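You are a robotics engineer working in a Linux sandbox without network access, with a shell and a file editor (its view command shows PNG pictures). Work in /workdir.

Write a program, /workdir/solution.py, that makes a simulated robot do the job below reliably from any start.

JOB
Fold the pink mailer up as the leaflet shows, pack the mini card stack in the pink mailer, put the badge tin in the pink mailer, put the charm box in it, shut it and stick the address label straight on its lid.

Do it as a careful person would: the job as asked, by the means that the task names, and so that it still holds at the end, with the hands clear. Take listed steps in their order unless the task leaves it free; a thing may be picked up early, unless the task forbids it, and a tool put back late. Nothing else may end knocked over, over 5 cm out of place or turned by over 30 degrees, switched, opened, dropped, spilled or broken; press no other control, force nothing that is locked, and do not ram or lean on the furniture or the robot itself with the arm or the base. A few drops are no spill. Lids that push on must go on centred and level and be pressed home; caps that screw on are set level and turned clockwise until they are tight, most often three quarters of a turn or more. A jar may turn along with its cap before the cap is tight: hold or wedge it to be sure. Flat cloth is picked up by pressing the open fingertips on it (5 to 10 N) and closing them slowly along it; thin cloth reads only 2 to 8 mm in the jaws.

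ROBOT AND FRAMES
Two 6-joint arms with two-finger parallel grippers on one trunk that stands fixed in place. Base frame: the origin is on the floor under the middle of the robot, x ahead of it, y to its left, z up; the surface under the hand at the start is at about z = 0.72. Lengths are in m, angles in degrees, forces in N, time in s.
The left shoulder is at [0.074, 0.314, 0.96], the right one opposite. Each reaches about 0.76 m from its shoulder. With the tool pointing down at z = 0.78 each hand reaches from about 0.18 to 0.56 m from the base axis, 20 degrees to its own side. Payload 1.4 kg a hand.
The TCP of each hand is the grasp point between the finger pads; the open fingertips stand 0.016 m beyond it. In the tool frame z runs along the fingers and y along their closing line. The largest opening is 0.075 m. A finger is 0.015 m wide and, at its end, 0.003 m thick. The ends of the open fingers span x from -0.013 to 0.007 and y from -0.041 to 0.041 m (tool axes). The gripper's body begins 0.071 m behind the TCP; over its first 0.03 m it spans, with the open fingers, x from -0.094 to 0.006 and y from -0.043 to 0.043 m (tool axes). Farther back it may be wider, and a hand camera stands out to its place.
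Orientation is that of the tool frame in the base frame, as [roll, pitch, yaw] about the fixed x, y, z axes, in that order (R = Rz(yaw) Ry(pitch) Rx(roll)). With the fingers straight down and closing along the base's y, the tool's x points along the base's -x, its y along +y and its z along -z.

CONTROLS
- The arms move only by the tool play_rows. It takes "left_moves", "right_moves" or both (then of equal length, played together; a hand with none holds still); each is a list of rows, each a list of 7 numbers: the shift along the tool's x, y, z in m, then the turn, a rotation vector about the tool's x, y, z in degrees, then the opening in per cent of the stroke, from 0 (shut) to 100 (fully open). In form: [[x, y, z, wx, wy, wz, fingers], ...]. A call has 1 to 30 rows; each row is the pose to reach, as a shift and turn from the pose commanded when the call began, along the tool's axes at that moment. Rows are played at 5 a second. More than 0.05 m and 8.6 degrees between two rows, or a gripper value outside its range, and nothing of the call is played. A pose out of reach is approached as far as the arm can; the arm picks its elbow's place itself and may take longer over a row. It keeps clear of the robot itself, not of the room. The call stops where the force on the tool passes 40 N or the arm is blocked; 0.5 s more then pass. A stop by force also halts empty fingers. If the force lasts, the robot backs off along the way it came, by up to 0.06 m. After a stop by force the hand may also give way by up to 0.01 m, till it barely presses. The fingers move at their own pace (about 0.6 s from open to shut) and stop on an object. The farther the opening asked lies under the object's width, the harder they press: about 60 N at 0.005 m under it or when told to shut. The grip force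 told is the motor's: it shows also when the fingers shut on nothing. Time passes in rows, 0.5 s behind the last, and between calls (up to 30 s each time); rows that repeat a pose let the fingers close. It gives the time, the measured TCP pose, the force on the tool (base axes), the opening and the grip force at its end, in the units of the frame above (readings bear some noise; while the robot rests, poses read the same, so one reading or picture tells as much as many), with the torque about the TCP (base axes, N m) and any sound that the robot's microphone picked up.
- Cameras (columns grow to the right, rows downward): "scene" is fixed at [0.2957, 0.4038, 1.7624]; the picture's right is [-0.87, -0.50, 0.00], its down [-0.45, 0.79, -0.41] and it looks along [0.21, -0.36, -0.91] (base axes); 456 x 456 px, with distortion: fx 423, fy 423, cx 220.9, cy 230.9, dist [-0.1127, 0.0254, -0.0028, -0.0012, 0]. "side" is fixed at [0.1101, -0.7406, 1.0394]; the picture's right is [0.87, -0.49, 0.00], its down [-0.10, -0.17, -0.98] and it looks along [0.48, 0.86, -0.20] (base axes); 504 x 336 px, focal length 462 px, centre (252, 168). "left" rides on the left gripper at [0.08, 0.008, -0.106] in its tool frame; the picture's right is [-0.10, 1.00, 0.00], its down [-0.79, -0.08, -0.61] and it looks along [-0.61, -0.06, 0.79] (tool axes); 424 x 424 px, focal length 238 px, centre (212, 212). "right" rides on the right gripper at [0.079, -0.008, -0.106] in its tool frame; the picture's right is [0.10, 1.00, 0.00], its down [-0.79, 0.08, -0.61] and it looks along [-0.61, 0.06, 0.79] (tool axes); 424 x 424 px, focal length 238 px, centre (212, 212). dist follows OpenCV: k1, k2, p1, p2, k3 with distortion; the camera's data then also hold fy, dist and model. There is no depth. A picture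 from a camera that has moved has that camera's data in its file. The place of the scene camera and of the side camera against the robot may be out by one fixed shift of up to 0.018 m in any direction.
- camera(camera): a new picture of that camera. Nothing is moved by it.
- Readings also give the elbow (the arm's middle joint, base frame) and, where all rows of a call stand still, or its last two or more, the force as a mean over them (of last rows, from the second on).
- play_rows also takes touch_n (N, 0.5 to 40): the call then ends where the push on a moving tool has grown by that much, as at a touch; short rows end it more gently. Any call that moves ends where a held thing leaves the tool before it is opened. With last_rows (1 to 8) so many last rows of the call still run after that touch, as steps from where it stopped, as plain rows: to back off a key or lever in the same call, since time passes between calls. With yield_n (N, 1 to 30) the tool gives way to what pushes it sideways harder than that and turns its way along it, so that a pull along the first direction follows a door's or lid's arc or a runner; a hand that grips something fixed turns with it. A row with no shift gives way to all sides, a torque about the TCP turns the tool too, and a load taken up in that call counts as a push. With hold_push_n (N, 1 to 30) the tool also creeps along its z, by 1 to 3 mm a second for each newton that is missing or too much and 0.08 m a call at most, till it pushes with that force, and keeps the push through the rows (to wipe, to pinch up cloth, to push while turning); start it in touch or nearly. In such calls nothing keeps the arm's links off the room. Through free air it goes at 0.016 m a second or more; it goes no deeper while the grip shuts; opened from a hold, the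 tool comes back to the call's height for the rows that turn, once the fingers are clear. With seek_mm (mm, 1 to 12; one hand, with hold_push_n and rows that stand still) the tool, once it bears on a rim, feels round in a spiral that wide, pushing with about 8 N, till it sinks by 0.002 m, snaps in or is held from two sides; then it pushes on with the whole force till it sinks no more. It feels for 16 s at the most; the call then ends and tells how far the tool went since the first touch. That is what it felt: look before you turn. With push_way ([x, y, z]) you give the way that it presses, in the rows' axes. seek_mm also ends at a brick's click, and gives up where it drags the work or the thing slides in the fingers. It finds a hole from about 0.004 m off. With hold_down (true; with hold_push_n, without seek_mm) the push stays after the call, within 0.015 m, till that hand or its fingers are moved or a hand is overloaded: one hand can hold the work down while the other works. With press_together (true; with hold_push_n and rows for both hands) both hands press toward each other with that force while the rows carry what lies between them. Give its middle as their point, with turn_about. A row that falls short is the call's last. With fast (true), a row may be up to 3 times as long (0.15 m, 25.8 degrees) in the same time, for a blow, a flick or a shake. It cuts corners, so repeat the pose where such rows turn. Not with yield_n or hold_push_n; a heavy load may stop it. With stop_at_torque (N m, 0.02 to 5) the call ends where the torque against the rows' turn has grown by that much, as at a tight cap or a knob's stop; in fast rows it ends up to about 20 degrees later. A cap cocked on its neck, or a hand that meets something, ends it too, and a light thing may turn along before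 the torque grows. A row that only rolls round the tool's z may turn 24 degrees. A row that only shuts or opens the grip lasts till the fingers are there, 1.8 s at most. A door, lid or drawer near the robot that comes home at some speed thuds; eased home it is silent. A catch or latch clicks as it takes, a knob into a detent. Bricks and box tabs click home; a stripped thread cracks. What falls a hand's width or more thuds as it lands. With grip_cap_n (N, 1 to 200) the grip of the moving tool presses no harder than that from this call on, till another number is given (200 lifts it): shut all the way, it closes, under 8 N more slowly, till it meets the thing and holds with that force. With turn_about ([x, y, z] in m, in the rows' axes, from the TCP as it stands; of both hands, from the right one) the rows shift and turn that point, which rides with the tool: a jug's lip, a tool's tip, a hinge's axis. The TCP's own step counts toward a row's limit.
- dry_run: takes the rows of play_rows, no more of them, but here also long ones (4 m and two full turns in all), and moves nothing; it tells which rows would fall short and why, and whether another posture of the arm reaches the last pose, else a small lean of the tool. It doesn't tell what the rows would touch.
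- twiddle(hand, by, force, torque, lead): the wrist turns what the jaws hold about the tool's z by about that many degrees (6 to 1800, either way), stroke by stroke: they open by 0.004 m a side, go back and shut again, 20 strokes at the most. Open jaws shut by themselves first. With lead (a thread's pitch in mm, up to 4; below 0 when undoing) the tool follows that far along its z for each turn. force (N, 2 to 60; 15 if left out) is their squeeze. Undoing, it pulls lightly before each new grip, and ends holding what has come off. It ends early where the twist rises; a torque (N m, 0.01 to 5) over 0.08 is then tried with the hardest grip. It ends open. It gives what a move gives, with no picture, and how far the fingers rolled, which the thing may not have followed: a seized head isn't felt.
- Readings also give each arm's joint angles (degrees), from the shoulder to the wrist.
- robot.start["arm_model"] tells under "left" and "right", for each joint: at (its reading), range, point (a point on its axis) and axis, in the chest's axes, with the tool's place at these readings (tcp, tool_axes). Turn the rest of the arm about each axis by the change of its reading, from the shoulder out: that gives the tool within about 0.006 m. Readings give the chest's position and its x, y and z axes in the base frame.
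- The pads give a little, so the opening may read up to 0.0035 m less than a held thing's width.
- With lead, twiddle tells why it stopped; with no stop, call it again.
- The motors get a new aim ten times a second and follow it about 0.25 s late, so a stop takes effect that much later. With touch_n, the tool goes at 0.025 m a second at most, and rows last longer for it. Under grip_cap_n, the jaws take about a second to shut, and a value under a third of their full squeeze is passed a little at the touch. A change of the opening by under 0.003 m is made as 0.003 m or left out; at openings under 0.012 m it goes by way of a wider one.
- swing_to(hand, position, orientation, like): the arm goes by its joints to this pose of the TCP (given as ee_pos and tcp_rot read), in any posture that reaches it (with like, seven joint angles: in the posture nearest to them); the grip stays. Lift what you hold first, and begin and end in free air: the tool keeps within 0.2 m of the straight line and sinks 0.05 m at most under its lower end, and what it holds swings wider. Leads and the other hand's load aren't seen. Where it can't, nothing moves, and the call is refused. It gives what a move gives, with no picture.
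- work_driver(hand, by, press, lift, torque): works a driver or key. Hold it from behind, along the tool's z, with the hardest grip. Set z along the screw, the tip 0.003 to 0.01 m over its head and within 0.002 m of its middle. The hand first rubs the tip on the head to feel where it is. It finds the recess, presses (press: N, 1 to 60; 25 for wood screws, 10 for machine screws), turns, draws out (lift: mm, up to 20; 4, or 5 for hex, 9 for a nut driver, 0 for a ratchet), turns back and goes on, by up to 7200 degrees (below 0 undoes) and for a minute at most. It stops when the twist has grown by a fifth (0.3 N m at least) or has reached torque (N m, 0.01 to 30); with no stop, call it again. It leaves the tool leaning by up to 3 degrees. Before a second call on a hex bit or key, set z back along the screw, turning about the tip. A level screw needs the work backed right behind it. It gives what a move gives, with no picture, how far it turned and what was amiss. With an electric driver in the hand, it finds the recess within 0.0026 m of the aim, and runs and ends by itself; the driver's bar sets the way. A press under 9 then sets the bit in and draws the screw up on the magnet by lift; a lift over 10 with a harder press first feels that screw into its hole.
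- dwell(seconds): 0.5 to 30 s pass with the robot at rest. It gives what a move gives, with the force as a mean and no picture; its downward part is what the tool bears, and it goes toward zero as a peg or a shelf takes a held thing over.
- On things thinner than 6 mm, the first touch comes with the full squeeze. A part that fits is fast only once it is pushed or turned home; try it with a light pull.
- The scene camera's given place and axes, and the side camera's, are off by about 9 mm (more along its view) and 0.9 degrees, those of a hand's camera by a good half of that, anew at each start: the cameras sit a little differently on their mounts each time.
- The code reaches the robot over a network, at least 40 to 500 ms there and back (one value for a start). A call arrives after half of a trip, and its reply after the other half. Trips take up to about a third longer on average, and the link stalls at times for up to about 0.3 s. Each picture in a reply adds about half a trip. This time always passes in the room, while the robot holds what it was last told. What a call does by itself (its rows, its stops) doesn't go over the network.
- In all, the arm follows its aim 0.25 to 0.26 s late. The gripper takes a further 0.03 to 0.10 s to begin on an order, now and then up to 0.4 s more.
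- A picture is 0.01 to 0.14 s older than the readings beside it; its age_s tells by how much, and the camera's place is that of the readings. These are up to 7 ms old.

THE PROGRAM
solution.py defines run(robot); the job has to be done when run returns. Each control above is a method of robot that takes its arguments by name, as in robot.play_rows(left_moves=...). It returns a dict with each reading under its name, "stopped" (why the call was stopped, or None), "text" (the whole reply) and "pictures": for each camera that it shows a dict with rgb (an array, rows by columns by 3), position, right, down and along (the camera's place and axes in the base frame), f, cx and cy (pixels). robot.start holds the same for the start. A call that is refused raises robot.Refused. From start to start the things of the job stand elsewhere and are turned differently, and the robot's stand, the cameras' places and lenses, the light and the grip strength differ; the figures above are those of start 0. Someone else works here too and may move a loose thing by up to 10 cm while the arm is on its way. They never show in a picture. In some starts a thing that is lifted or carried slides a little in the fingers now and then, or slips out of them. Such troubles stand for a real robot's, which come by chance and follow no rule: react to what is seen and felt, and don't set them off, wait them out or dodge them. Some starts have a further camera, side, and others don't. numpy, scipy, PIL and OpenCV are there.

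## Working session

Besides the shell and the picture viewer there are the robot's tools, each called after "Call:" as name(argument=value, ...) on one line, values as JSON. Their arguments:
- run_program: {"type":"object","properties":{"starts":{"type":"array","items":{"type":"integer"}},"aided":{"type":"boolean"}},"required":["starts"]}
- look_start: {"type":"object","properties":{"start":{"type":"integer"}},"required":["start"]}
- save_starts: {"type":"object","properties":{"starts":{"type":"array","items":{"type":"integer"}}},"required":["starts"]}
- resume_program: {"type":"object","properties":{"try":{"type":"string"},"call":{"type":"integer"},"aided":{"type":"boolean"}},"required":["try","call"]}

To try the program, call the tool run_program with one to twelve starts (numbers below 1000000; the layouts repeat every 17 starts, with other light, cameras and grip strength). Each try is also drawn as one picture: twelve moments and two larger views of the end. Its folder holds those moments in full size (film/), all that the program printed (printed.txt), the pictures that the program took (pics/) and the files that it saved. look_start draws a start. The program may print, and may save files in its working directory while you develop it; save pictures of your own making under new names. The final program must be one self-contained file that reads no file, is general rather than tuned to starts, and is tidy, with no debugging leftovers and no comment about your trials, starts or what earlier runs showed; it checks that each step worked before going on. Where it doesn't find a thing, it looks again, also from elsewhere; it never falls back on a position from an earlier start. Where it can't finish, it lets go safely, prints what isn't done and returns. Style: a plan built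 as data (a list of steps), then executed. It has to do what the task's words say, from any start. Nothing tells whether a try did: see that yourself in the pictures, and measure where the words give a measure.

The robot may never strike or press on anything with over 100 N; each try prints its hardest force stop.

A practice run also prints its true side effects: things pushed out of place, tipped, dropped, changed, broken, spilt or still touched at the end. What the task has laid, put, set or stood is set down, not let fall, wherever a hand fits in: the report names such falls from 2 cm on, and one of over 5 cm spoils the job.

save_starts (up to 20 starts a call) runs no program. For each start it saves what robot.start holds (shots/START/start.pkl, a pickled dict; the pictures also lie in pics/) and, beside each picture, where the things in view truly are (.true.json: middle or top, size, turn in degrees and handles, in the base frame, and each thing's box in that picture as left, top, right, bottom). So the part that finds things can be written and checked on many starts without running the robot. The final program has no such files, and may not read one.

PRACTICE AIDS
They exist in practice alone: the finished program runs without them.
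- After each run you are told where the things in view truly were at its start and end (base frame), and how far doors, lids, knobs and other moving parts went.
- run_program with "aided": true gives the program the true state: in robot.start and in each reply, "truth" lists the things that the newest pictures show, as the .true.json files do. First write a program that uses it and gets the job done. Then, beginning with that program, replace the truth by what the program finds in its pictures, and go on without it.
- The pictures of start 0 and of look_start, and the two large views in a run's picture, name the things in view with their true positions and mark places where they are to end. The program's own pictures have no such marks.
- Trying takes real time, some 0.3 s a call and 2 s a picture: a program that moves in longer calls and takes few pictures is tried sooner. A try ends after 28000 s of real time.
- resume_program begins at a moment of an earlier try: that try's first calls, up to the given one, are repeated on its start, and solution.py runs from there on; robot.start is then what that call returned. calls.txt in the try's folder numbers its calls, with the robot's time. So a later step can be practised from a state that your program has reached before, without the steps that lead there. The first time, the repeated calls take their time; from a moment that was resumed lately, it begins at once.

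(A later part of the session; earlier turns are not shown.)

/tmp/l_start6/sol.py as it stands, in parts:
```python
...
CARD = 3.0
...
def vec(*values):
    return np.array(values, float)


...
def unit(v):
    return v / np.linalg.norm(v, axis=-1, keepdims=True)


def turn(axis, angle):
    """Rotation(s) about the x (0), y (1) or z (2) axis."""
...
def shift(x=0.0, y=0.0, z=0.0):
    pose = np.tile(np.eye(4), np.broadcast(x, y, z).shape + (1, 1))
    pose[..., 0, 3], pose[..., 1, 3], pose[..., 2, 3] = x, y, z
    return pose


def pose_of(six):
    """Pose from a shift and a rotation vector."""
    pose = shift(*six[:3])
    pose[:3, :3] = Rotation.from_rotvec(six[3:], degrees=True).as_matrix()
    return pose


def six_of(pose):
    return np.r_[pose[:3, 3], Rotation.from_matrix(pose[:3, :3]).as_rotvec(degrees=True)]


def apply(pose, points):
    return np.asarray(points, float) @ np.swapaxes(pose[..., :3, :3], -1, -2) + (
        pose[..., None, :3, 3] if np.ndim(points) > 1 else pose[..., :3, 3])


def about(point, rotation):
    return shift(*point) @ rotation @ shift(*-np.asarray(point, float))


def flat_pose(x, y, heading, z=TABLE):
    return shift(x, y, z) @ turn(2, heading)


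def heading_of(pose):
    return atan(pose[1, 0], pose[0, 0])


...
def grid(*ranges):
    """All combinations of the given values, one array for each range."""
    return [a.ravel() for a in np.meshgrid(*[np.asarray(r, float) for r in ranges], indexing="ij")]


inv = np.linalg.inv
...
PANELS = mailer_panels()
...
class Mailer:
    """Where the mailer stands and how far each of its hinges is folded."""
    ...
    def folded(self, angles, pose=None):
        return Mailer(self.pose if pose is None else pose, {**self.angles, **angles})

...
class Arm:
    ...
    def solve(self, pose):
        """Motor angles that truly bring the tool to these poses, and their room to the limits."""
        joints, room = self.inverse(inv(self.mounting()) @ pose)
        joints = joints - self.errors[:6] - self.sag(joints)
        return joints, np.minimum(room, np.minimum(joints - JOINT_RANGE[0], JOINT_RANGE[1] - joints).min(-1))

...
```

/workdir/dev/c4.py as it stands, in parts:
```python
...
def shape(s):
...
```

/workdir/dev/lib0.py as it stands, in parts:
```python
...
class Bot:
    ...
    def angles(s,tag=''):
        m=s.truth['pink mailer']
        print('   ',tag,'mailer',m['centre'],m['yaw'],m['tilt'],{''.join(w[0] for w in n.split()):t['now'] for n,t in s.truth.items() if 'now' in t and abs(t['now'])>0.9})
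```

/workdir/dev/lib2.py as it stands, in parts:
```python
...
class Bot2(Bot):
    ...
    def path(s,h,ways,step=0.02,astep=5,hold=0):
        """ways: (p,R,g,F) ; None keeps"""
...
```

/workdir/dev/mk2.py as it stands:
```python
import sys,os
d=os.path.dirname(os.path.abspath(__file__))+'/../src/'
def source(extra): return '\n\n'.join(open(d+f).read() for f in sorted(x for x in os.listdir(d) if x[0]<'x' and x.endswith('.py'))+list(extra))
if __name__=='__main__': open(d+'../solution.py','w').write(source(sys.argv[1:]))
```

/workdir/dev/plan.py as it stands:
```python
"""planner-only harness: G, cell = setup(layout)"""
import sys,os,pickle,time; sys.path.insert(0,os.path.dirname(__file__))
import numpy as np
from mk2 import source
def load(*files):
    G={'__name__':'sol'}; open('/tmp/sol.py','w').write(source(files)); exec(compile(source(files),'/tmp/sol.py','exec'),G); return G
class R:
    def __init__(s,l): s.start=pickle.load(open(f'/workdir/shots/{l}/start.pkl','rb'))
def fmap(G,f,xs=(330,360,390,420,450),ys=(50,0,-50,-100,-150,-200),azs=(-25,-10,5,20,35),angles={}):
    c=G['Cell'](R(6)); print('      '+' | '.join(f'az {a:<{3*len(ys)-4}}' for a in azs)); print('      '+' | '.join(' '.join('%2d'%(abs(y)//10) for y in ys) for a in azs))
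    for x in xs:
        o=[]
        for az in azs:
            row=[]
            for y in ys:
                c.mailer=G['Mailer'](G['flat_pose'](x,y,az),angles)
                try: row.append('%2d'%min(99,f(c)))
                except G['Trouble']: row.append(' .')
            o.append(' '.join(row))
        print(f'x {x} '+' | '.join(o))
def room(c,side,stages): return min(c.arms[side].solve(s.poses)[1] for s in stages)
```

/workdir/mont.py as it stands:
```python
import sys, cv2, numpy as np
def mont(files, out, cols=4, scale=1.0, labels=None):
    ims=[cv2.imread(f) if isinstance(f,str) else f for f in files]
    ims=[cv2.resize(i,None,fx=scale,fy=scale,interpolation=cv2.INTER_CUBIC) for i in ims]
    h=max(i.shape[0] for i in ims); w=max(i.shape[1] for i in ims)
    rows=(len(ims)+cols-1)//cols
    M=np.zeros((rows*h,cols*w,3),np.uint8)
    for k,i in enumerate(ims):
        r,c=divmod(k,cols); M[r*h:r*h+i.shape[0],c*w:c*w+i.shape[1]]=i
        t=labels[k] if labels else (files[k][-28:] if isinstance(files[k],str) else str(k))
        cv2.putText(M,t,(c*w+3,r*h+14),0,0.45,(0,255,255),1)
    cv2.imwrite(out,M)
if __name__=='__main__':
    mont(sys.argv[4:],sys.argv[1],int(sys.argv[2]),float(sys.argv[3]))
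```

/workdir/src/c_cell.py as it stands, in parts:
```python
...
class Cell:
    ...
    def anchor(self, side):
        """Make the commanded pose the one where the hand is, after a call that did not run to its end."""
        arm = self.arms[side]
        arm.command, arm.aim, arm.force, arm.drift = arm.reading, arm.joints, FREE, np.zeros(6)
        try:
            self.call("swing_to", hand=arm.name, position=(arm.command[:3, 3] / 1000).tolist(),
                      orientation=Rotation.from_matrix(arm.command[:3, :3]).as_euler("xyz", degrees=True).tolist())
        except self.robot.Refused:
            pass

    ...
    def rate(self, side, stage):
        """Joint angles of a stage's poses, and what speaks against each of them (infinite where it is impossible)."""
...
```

View /workdir/v/a.png

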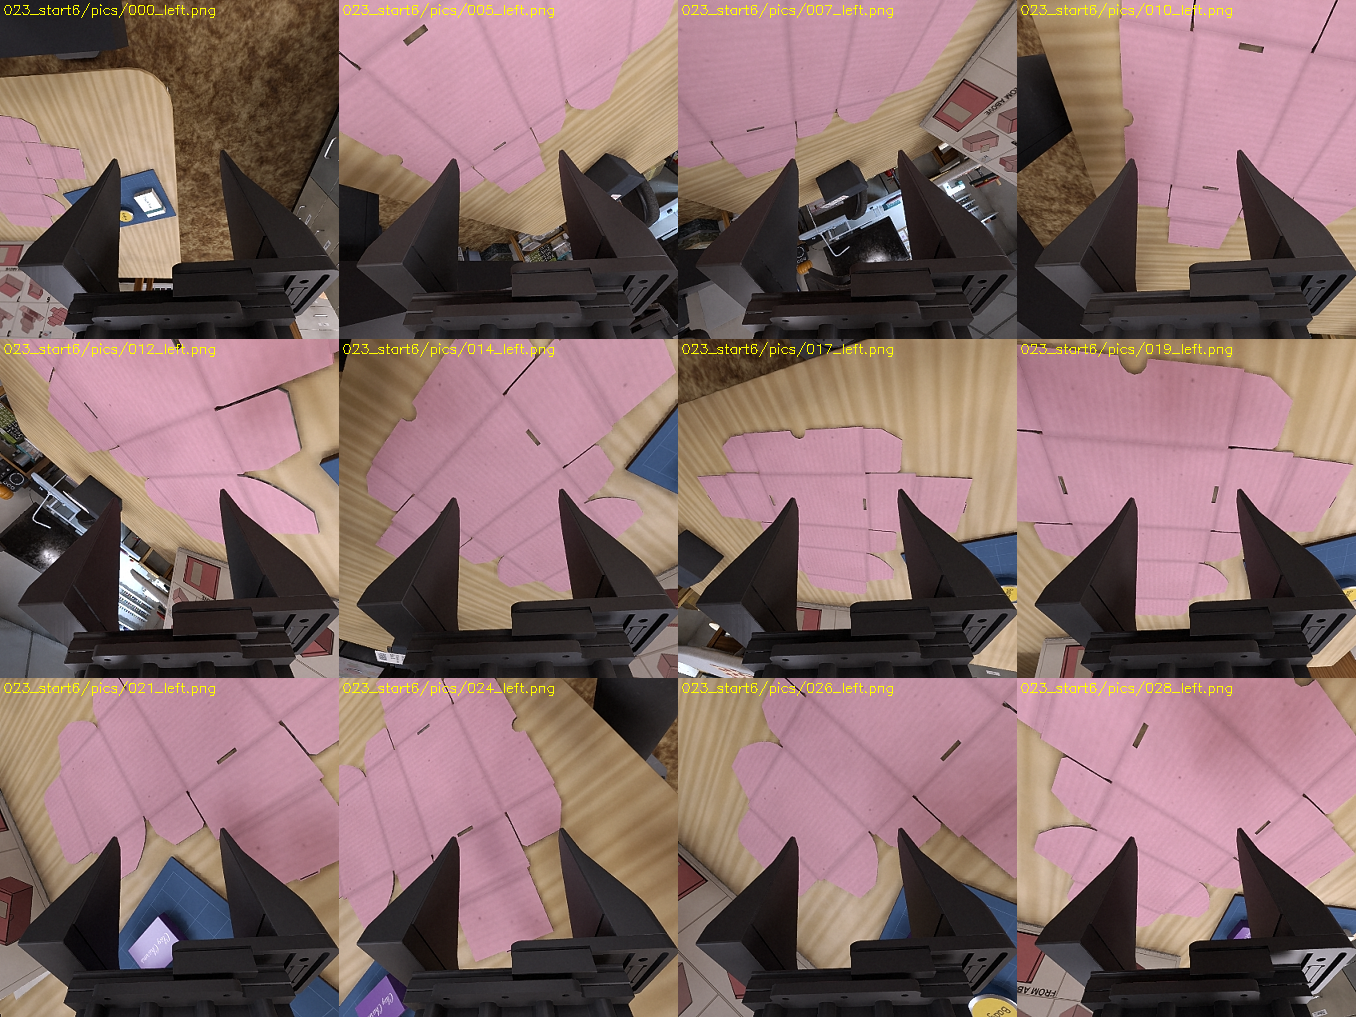

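View /workdir/v/b.png

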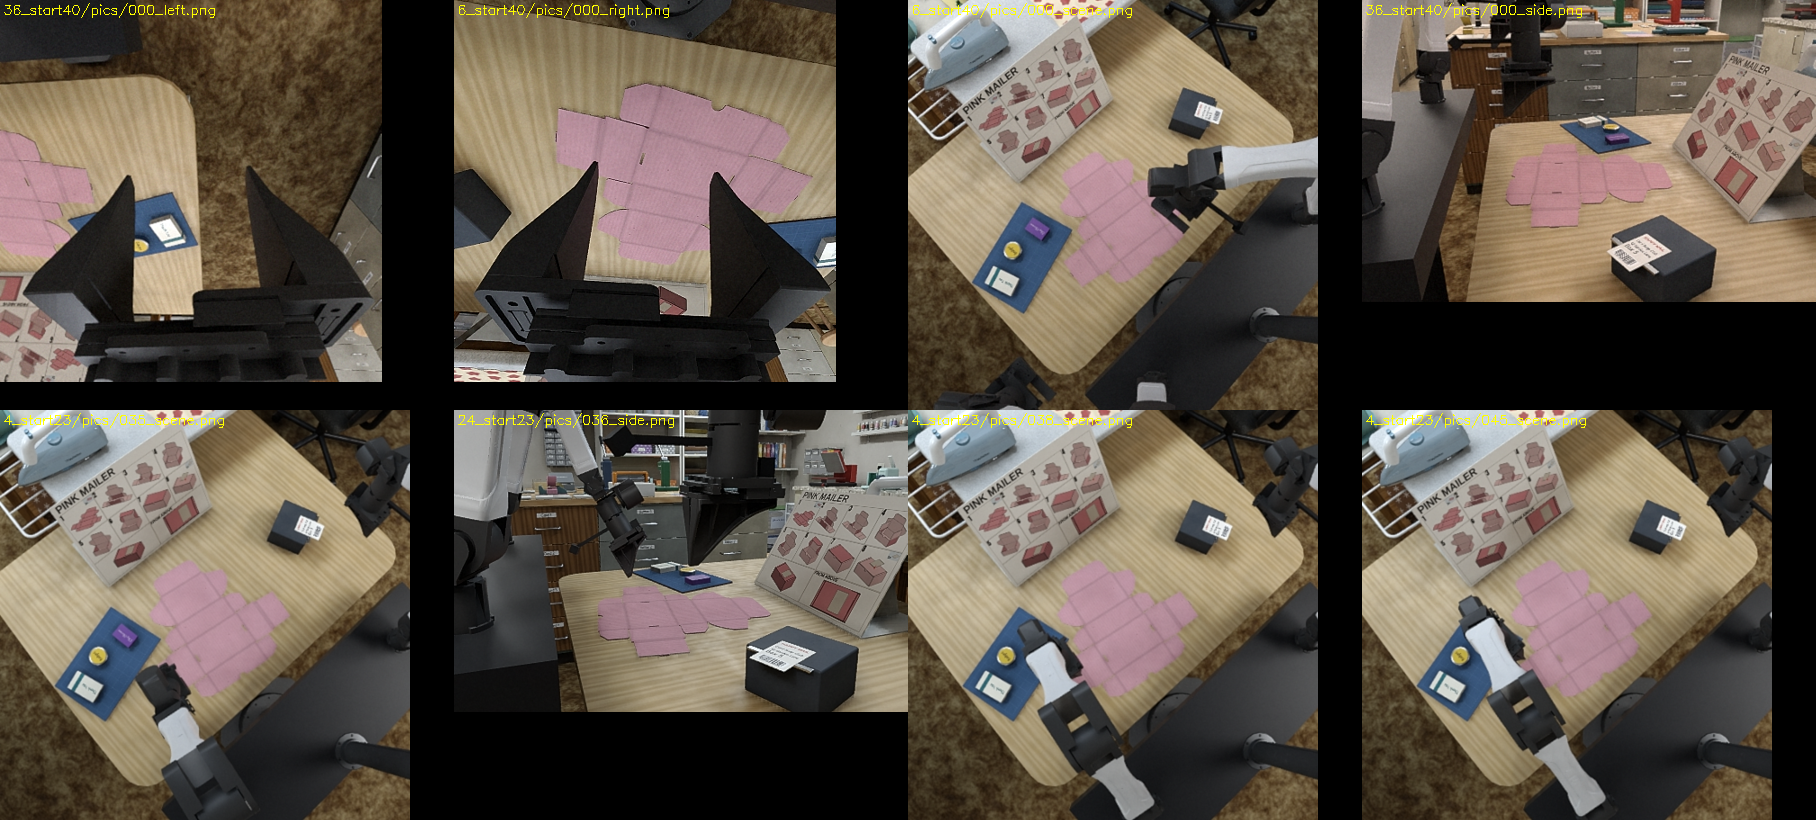

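```bash
cd /workdir && for r in 017 018 019 020 021 022 033 034 035; do for d in runs/${r}_*; do echo $d $(ls $d/pics/*.png | grep -v 000_ | sed 's/.*_//' | sort | uniq -c | tr -s ' \n' ' '); done; done
```

```text
runs/017_start23 1 right.png 1 side.png
runs/017_start6 1 right.png 1 side.png
runs/018_start0
runs/018_start17
runs/018_start34
runs/018_start51
runs/019_start0
runs/019_start17
runs/020_start23 1 right.png 1 side.png
runs/021_start23 1 side.png
runs/021_start40 5 left.png 6 scene.png 8 side.png
runs/021_start6 5 left.png 6 scene.png 7 side.png
runs/022_start23
runs/022_start40
runs/022_start57 1 right.png
runs/022_start6
runs/033_start23
runs/033_start40
runs/033_start6
runs/034_start40
runs/034_start6
runs/035_start23
runs/035_start40
runs/035_start6
```

```bash
cd /workdir && ls runs/034_start6 runs/034_start6/pics; tail -5 runs/034_start6/calls.txt | cut -c1-200; python3 mont.py v/a.png 3 1.4 $(ls runs/021_start40/pics/*_left.png | tail -4) runs/017_start6/pics/0[1-9]*_right.png runs/020_start23/pics/0[1-9]*_right.png
```

```text
runs/034_start6:
calls.txt
film
film.png
out.txt
pics
printed.txt
solution.py

runs/034_start6/pics:
000_left.json
000_left.png
000_right.json
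000_right.png
000_scene.json
000_scene.png
000_side.json
000_side.png
27 52.4 s play_rows
28 56.4 s play_rows
29 58.1 s play_rows
30 60.9 s play_rows
31 62.0 s swing_to
```

View /workdir/v/a.png

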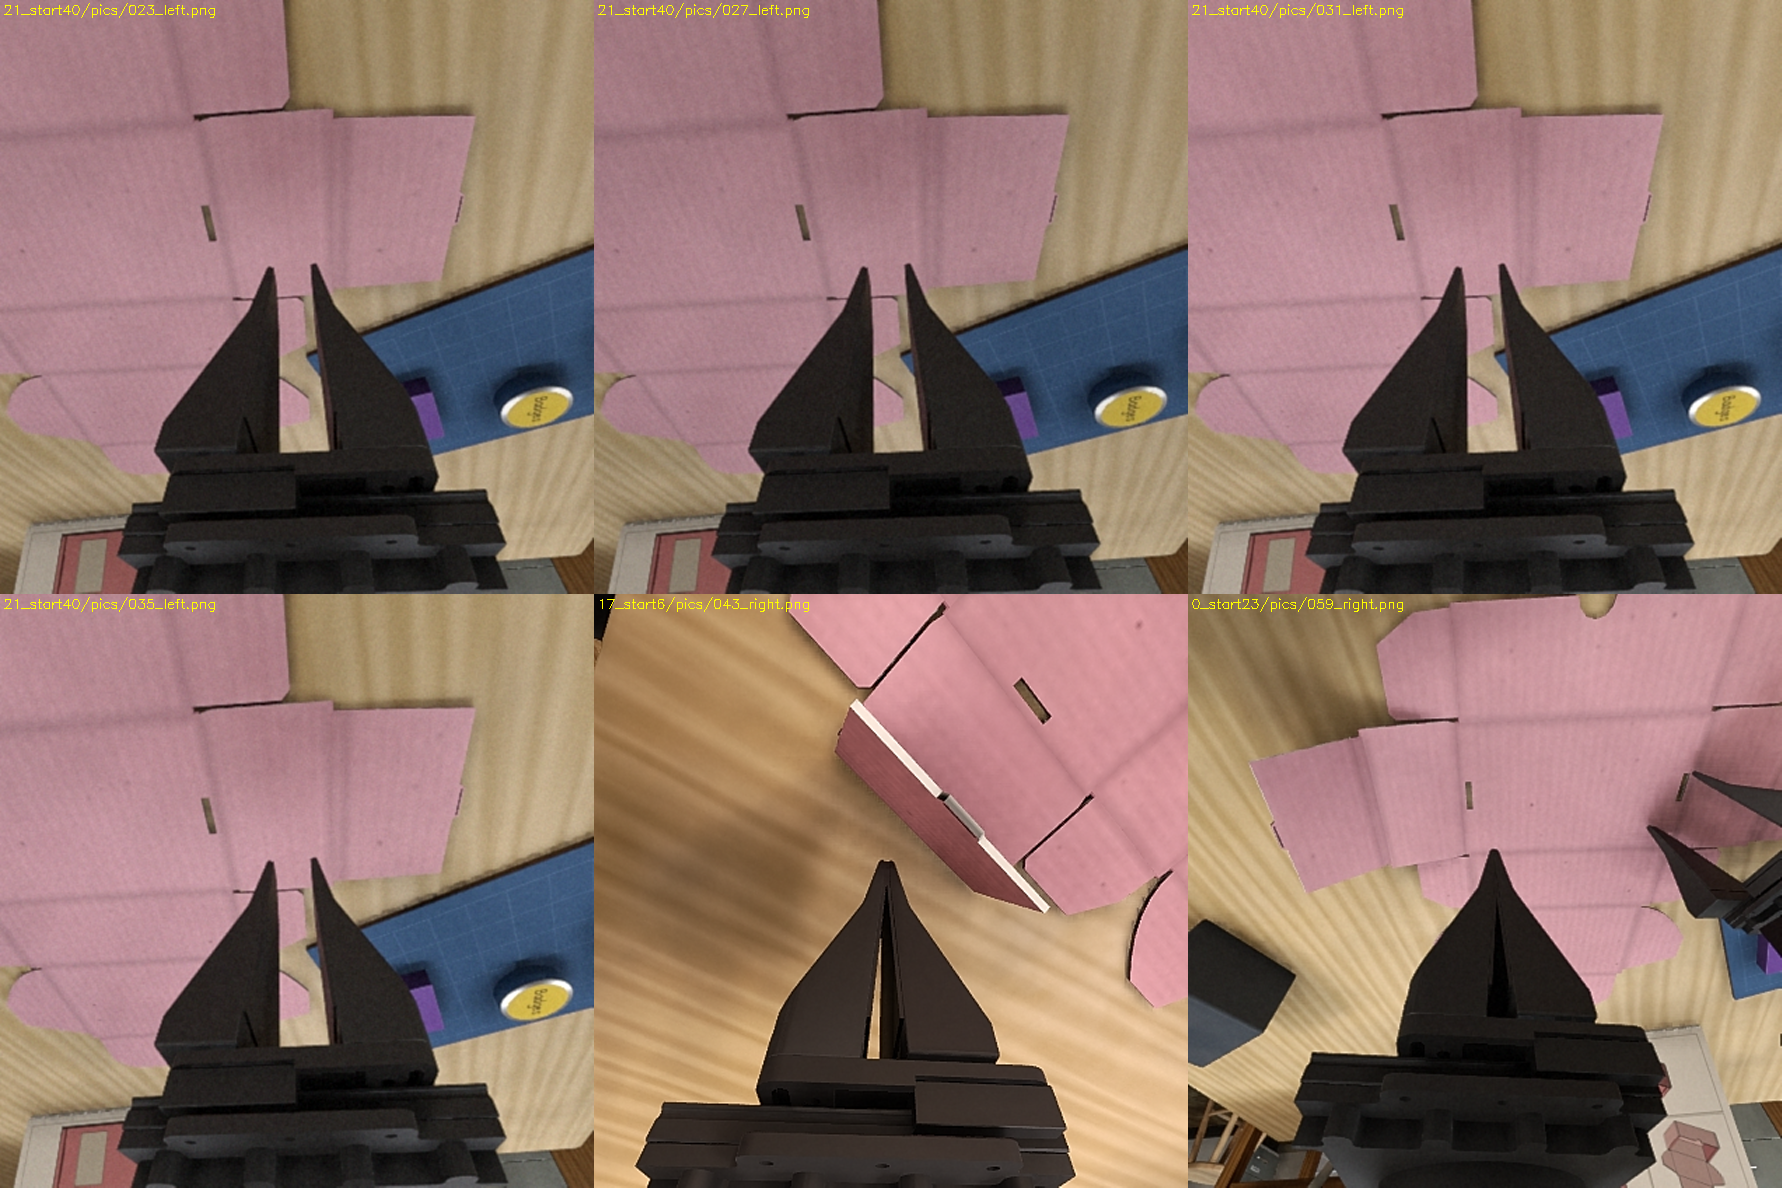

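```bash
cd /workdir && cat > src/d_see.py <<'E'
# ---------------------------------------------------------------- seeing the mailer

class Picture:
    """A picture, its camera's pose, and how pink each of its pixels is."""

    def __init__(self, data):
        self.rgb = np.asarray(data["rgb"], np.float32)
        self.focal, self.centre = vec(data["f"], data.get("fy", data["f"])), vec(data["cx"], data["cy"]) - 0.5
        self.distortion = data.get("dist") or (0, 0, 0, 0, 0)
        self.pose = self.given = shift(*1000 * np.array(data["position"]))
        self.pose[:3, :3] = Rotation.from_matrix(np.transpose([data["right"], data["down"], data["along"]])).as_matrix()
        red, green, blue = np.moveaxis(cv2.GaussianBlur(self.rgb, (0, 0), 0.6), -1, 0)
        magenta = np.sqrt(red * blue) - green
        clear = (magenta > 0.12 * green + 3) & (red > blue) & (red > 70)
        self.pink = magenta / (np.median(magenta[clear]) if clear.sum() > 200 else 35)
        dark = (red < 0.42 * np.percentile(red, 85)) & (self.pink < 0.4)
        self.hidden = cv2.dilate(cv2.morphologyEx(dark.astype(np.uint8), cv2.MORPH_OPEN, np.ones((6, 6))), np.ones((7, 7)))
        self.hidden[[0, 1, -2, -1]] = self.hidden[:, [0, 1, -2, -1]] = 1

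    @property
    def eye(self):
        return self.pose[:3, 3]

    def project(self, points):
        local = (points - self.eye) @ self.pose[:3, :3]
        x, y = np.moveaxis(np.clip(local[..., :2] / np.maximum(local[..., 2:], 1), -1.3, 1.3), -1, 0)
        k1, k2, p1, p2, k3 = self.distortion
        r = x * x + y * y
        radial = 1 + r * (k1 + r * (k2 + r * k3))
        return np.stack([x * radial + 2 * p1 * x * y + p2 * (r + 2 * x * x),
                         y * radial + 2 * p2 * x * y + p1 * (r + 2 * y * y)], -1) * self.focal + self.centre

    def at(self, image, pixels, order=1):
        return map_coordinates(image, np.moveaxis(pixels[..., ::-1], -1, 0), order=order, mode="nearest")

    def hide(self, centres, radii):
        """Mark the pixels that these balls cover."""
        depths = (centres - self.eye) @ self.pose[:3, 2]
        for pixel, radius, depth in zip(self.project(centres), radii, depths):
            if depth > 1.5 * radius + 20:
                cv2.circle(self.hidden, tuple(int(round(p)) for p in pixel), int(self.focal[0] * (radius + 2) / depth + 1), 1, -1)


def card_model():
    """Points along all panels' outlines with their outward directions, and the planes that bound each panel."""
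    owners, points, outward, planes = [], [], [], np.tile(vec(0, 0, 0, -1), (len(PANELS), 10, 1))
    for index, panel in enumerate(PANELS.values()):
        planes[index, :2] = (0, 0, 1, -CARD / 2), (0, 0, -1, -CARD / 2)
        for k, (a, b) in enumerate(zip(panel.outline, np.roll(panel.outline, -1, 0))):
            normal = np.r_[unit(b - a)[::-1] * (1, -1), 0]
            planes[index, 2 + k] = np.r_[normal, -normal[:2] @ a]
            count = int(np.linalg.norm(b - a) / 5)
            for share in (np.arange(count) + 0.5) / max(count, 1):
                owners.append(index), points.append(np.r_[a + (b - a) * share, 0]), outward.append(normal)
    return np.array(owners), np.array(points), np.array(outward), planes


OWNERS, OUTLINE, OUTWARD, PLANES = card_model()


def carried_by(hinge):
    """The panels that turn with a hinge."""
    names = [hinge]
    for name, panel in PANELS.items():
        names += [name] * (panel.parent in names)
    return names


CARRIED = {hinge: np.isin(list(PANELS), carried_by(hinge)) for hinge in PANELS}
Edges = namedtuple("Edges", "owners points outward pixels normals slopes")


def first_hits(frames, eye, points):
    """For the lines of sight through points: the panel met first (-1 for none), and whether on one of its faces."""
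    planes = (PLANES @ inv(frames)).reshape(-1, 4).astype(np.float32)
    rates = ((points - eye).astype(np.float32) @ planes[:, :3].T).reshape(-1, *PLANES.shape[:2])
    rates[np.abs(rates) < 1e-6] = 1e-6
    crossings = -(planes @ np.r_[eye, 1].astype(np.float32)).reshape(PLANES.shape[:2]) / rates
    entries, exits = np.where(rates < 0, crossings, 0), np.where(rates > 0, crossings, np.inf).min(-1)
    depths = entries.max(-1)
    depths[depths >= exits] = np.inf
    panels, rays = depths.argmin(1), np.arange(len(points))
    met = np.isfinite(depths[rays, panels])
    return np.where(met, panels, -1), met & (entries[rays, panels].argmax(-1) < 2)


def visible_edges(picture, mailer, among=slice(None)):
    """The points at which a pink face should border on something else in a picture."""
    frames = np.array(list(mailer.frames().values()))
    owners, own = OWNERS[among], frames[OWNERS[among]]
    points = own[:, :3, 3] + np.einsum("nij,nj->ni", own[:, :3, :3], OUTLINE[among])
    outward = np.einsum("nij,nj->ni", own[:, :3, :3], OUTWARD[among])
    points += own[:, :3, 2] * CARD / 2 * np.sign(((picture.eye - points) * own[:, :3, 2]).sum(1))[:, None]
    pixels = picture.project(points)
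    rates = np.stack([picture.project(points + step) - pixels for step in np.eye(3)], -1)
    along = np.einsum("nij,nj->ni", rates, np.cross(own[:, :3, 2], outward))
    normals = unit(along[:, ::-1] * (1, -1) + 1e-9)
    slopes = np.einsum("ni,nij->nj", normals, rates)
    scale = (slopes * outward).sum(1, keepdims=True)
    edges = Edges(owners, points, outward, pixels, normals * np.sign(scale), slopes * np.sign(scale))
    keep = np.flatnonzero((picture.at(picture.hidden, pixels, 0) == 0) & (np.abs(scale[:, 0]) > 0.15) & (np.linalg.norm(along, axis=1) > 0.15))
    step = outward[keep] / np.abs(scale[keep])
    keep = keep[(seen := ~first_hits(frames, picture.eye, points[keep] + 1.4 * step)[1])]
    inside, face = first_hits(frames, picture.eye, points[keep] - 2 * step[seen])
    return Edges(*[field[keep[face & (inside == owners[keep])]] for field in edges])


def edge_offsets(picture, edges, reach):
    """How far outward of each expected edge the pink ends in the picture, and how clearly."""
    steps = np.arange(-reach - 2, reach + 2.1, 0.5)
    pixels = edges.pixels[:, None] + steps[:, None] * edges.normals[:, None]
    pink = picture.at(picture.pink, pixels)
    capped = np.clip(pink, 0, 0.8) / 0.8
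    clearness = (capped[:, :-8] + capped[:, 1:-7] + capped[:, 2:-6]) / 3 - np.minimum(capped[:, 6:-2], capped[:, 8:])
    fall = pink[:, 2:-6] - pink[:, 6:-2]
    rating = np.clip(clearness, 0, 1) * np.clip(fall, 0, 1.5) * np.exp(-(steps[4:-4] / reach) ** 2) * (picture.at(picture.hidden, pixels[:, 4:-4], 0) == 0)
    rows, best = np.arange(len(pink)), np.clip(rating.argmax(1), 1, len(steps) - 10)
    before, peak, after = (fall[rows, best + k] for k in (-1, 0, 1))
    offsets = steps[4 + best] + np.clip(0.25 * (after - before) / np.maximum(2 * peak - before - after, 1e-3), -0.75, 0.75)
    return offsets, np.clip(clearness[rows, best], 0, 1) * (rating[rows, best] > 0.03)


def agreement(picture, mailer, among=slice(None), reach=2.5):
    """For each edge point that should be in view, how well the picture bears it out (0 to 1)."""
    offsets, clearness = edge_offsets(picture, visible_edges(picture, mailer, among), reach)
    return np.clip(clearness / 0.6, 0, 1) / (1 + (offsets / (0.7 * reach)) ** 4)


def search(picture, mailer, distance, angle):
    """The mailer moved over the table, by up to this distance and angle, to where its outline suits the picture best."""
    pink = np.where(picture.hidden, 0.5, np.clip(picture.pink * 2 - 0.5, 0, 1)).astype(np.float32)
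    frames = np.array(list(mailer.frames().values()))
    points = frames[OWNERS, :3, 3] + np.einsum("nij,nj->ni", frames[OWNERS, :3, :3], OUTLINE)
    outward = np.einsum("nij,nj->ni", frames[OWNERS, :3, :3], OUTWARD)
    rim = np.flatnonzero(first_hits(frames, picture.eye, points + 10 * outward)[0] < 0)
    rim = rim[::len(rim) // 120 + 1]
    pairs = apply(inv(mailer.pose), np.concatenate([points[rim] - 9 * outward[rim], points[rim] + 9 * outward[rim]]))
    pose, scale = mailer.pose, picture.focal[0] / np.linalg.norm(picture.eye - mailer.pose[:3, 3])
    for step in (14, 6, 2.5):
        x, y, heading = grid(*[np.arange(-(n := np.ceil(most / size)), n + 1) * size
                               for most, size in ((distance, step), (distance, step), (angle, step / 3))])
        poses = shift(x, y) @ about(pose[:3, 3], turn(2, heading)) @ pose
        blurred = cv2.GaussianBlur(pink, (0, 0), 0.5 * step * scale)
        ratings = [picture.at(blurred, picture.project(apply(part, pairs)), 0) @ np.repeat([1, -1], len(rim))
                   for part in np.array_split(poses, len(poses) // 2000 + 1)]
        pose, distance, angle = poses[np.concatenate(ratings).argmax()], step, step / 2
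    return mailer.folded({}, pose)


def fit(picture, mailer, spread, hinges, reaches=(10, 7, 5, 4, 3, 3), start=None):
    """The mailer adjusted to a picture's edges, and the information that these hold on its pose and the named hinges.

    `spread` tells how unsure its pose is (shifts and turns in its own frame), `hinges` how unsure each angle.
    """
    weights, state = np.r_[spread, list(hinges.values())] ** -2.0, start or mailer
    for reach in reaches:
        edges, frames = visible_edges(picture, state), state.frames()
        offsets, clearness = edge_offsets(picture, edges, reach)
        turning = [np.radians(np.cross(edges.points - frame[:3, 3], edges.slopes) @ frame[:3, :3])
                   for frame in [state.pose] + [frames[name] for name in hinges]]
        rates = np.column_stack([edges.slopes @ state.pose[:3, :3], turning[0]]
                                + [-rate[:, 1] * CARRIED[name][edges.owners] for name, rate in zip(hinges, turning[1:])])
        known = np.r_[six_of(inv(mailer.pose) @ state.pose), [state.angles[name] - mailer.angles[name] for name in hinges]]
        change = np.zeros(len(weights))
        for tolerance in np.linspace(reach, max(reach / 4, 0.8), 5):
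            trust = 0.4 * clearness ** 2 / (1 + ((offsets - rates @ change) / tolerance) ** 2) ** 2
            information = rates.T @ (trust[:, None] * rates)
            change = np.linalg.solve(information + np.diag(weights), rates.T @ (trust * offsets) - weights * known)
        state = state.folded({name: state.angles[name] + step for name, step in zip(hinges, change[6:])}, state.pose @ pose_of(change[:6]))
    return state, information
E
cat > dev/see.py <<'E'
"""offline vision harness"""
import sys,os,pickle,json,time,glob; sys.path.insert(0,os.path.dirname(__file__)); sys.path.insert(0,'/workdir')
from plan import load,R
globals().update({k:v for k,v in load().items() if k!='__name__'})
from mont import mont
np.set_printoptions(precision=1,suppress=True,linewidth=200)
def draw(p,m,k=2,reach=3):
    im=p.rgb.copy(); im[p.hidden>0]=im[p.hidden>0]*.6+(0,0,60); im=cv2.resize(im.astype('uint8'),None,fx=k,fy=k,interpolation=cv2.INTER_CUBIC)[...,::-1].copy()
    e=visible_edges(p,m); o,c=edge_offsets(p,e,reach)
    for q,oo,cc in zip(e.pixels,o,c): cv2.circle(im,tuple(int(v) for v in ((q+.5)*k-.5)*8),10,(0,160,0) if cc>.4 and abs(oo)<1.5 else (0,255,255) if cc>.4 else (0,0,255),-1,cv2.LINE_AA,3)
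    return im
def from_png(f):
    d=json.load(open(f[:-4]+'.json')); d['rgb']=cv2.imread(f)[...,::-1].copy(); return d
E
cat > dev/s1.py <<'E'
from see import *
ims=[]
for l in range(17):
    p=Picture(R(l).start['pictures']['scene']); T=json.load(open(f'shots/{l}/pics/000_scene.true.json')); T=T if isinstance(T,list) else T.get('things',T)
    t=[x for x in T if x['name']=='pink mailer'][0]; t0=time.time()
    m=search(p,Mailer(flat_pose(360,-90,0)),190,45); t1=time.time(); m2,H=fit(p,m,(30,30,10,1,1,10),{}); a=agreement(p,m2)
    print(l,m.pose[:2,3]-np.array(t['centre'][:2])*1e3,m2.pose[:3,3]-np.array(t['centre'])*1e3,round(heading_of(m2.pose)-t['yaw']-90,1),len(a),a.mean().round(2),'%.1f %.2f'%(t1-t0,time.time()-t1))
    ims.append(draw(p,m2,1))
mont(ims[:8],'v/a.png',4)
E
python3 dev/s1.py
```

```text
Traceback (most recent call last):
  File "/workdir/dev/s1.py", line 4, in <module>
    p=Picture(R(l).start['pictures']['scene']); T=json.load(open(f'shots/{l}/pics/000_scene.true.json')); T=T if isinstance(T,list) else T.get('things',T)
  File "/tmp/sol.py", line 603, in __init__
    self.distortion = data.get("dist") or (0, 0, 0, 0, 0)
                      ^^^^^^^^^^^^^^^^^^^^^^^^^^^^^^^^^^^
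ValueError: The truth value of an array with more than one element is ambiguous. Use a.any() or a.all()
```

```bash
cd /workdir && sed -i 's/self.distortion = data.get("dist") or (0, 0, 0, 0, 0)/self.distortion = np.zeros(5) if data.get("dist") is None else data["dist"]/' src/d_see.py && python3 dev/s1.py; python3 -c "
import pickle
for l in range(17):
    s=pickle.load(open(f'shots/{l}/start.pkl','rb'))['pictures']; print(l,{k:(v['rgb'].shape[:2],round(v['f']),v.get('model'),None if v.get('dist') is None else len(v['dist'])) for k,v in s.items()})"
```

```text
0 [10. -1.] [7.1 1.6 7.1] 0.8 321 0.97 0.3 0.04
1 [ 9.5 26. ] [ 9.1 24.2  1.9] 0.2 272 0.96 0.3 0.03
2 [  2. -21.] [ -1.8 -21.2   5.8] 0.6 212 0.85 0.3 0.03
3 [-2.5  1. ] [-6.7  0.8  8.5] -0.6 191 0.67 0.3 0.03
4 [-2.5  6.5] [-4.   6.   0.7] 0.2 273 0.96 0.3 0.03
5 [ 2.5 -4.5] [ 2.2 -2.4  2.4] -0.4 295 0.98 0.3 0.04
6 [1. 9.] [-1.5  9.1 12.3] 0.1 253 0.96 0.3 0.03
7 [-2.  8.] [ -2.7   8.8 -10.3] 0.3 214 0.75 0.3 0.03
8 [-18.  29.] [-16.7  27.1  -7.8] 0.8 229 0.95 0.3 0.03
9 [-2.  15.5] [-3.4 14.   8.2] 0.0 207 0.94 0.3 0.03
10 [-3.  9.] [-3.1  8.9 -6.4] -0.3 273 0.97 0.3 0.03
11 [ 25.5 -15.5] [ 17.4 -11.7  23.4] 0.7 262 0.94 0.3 0.03
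12 [  6.5 -10. ] [ 3.9 -8.2  7.3] -0.3 226 0.96 0.3 0.03
13 [-18.5  15.5] [-22.5  16.7   6.6] -0.8 226 0.94 0.3 0.03
14 [ 33.5 -10. ] [29.6 -1.1 16.8] -0.4 275 0.97 0.3 0.03
15 [-5.  -1.5] [-8.3 -8.1 14.1] 0.6 321 0.97 0.3 0.04
16 [ 5. -5.] [ 3.6 -1.   4.8] 0.5 206 0.95 0.3 0.03
0 {'scene': ((456, 456), 423, 'radial', 5), 'right': ((424, 424), 238, None, None), 'left': ((424, 424), 238, None, None), 'side': ((336, 504), 462, None, None)}
1 {'scene': ((456, 456), 354, 'radial', 5), 'right': ((424, 424), 238, None, None), 'left': ((424, 424), 238, None, None), 'side': ((336, 504), 454, None, None)}
2 {'scene': ((456, 456), 308, 'radial', 5), 'right': ((424, 424), 238, None, None), 'left': ((424, 424), 238, None, None), 'side': ((336, 504), 459, None, None)}
3 {'scene': ((456, 456), 369, 'radial', 5), 'right': ((424, 424), 238, None, None), 'left': ((424, 424), 238, None, None), 'side': ((336, 504), 426, None, None)}
4 {'scene': ((456, 456), 387, 'radial', 5), 'right': ((424, 424), 238, None, None), 'left': ((424, 424), 238, None, None), 'side': ((336, 504), 462, None, None)}
5 {'scene': ((456, 456), 402, 'radial', 5), 'right': ((424, 424), 238, None, None), 'left': ((424, 424), 238, None, None), 'side': ((336, 504), 462, None, None)}
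6 {'scene': ((456, 456), 406, 'radial', 5), 'right': ((424, 424), 238, None, None), 'left': ((424, 424), 238, None, None), 'side': ((336, 504), 462, None, None)}
7 {'scene': ((456, 456), 341, 'radial', 5), 'right': ((424, 424), 238, None, None), 'left': ((424, 424), 238, None, None), 'side': ((336, 504), 450, None, None)}
8 {'scene': ((456, 456), 344, 'radial', 5), 'right': ((424, 424), 238, None, None), 'left': ((424, 424), 238, None, None), 'side': ((336, 504), 462, None, None)}
9 {'scene': ((456, 456), 351, 'radial', 5), 'right': ((424, 424), 238, None, None), 'left': ((424, 424), 238, None, None), 'side': ((336, 504), 453, None, None)}
10 {'scene': ((456, 456), 325, 'radial', 5), 'right': ((424, 424), 238, None, None), 'left': ((424, 424), 238, None, None), 'side': ((336, 504), 462, None, None)}
11 {'scene': ((456, 456), 353, 'radial', 5), 'right': ((424, 424), 238, None, None), 'left': ((424, 424), 238, None, None), 'side': ((336, 504), 462, None, None)}
12 {'scene': ((456, 456), 436, 'radial', 5), 'right': ((424, 424), 238, None, None), 'left': ((424, 424), 238, None, None), 'side': ((336, 504), 441, None, None)}
13 {'scene': ((456, 456), 344, 'radial', 5), 'right': ((424, 424), 238, None, None), 'left': ((424, 424), 238, None, None), 'side': ((336, 504), 462, None, None)}
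14 {'scene': ((456, 456), 305, 'radial', 5), 'right': ((424, 424), 238, None, None), 'left': ((424, 424), 238, None, None), 'side': ((336, 504), 424, None, None)}
15 {'scene': ((456, 456), 360, 'radial', 5), 'right': ((424, 424), 238, None, None), 'left': ((424, 424), 238, None, None), 'side': ((336, 504), 461, None, None)}
16 {'scene': ((456, 456), 316, 'radial', 5), 'right': ((424, 424), 238, None, None), 'left': ((424, 424), 238, None, None), 'side': ((336, 504), 402, None, None)}
```

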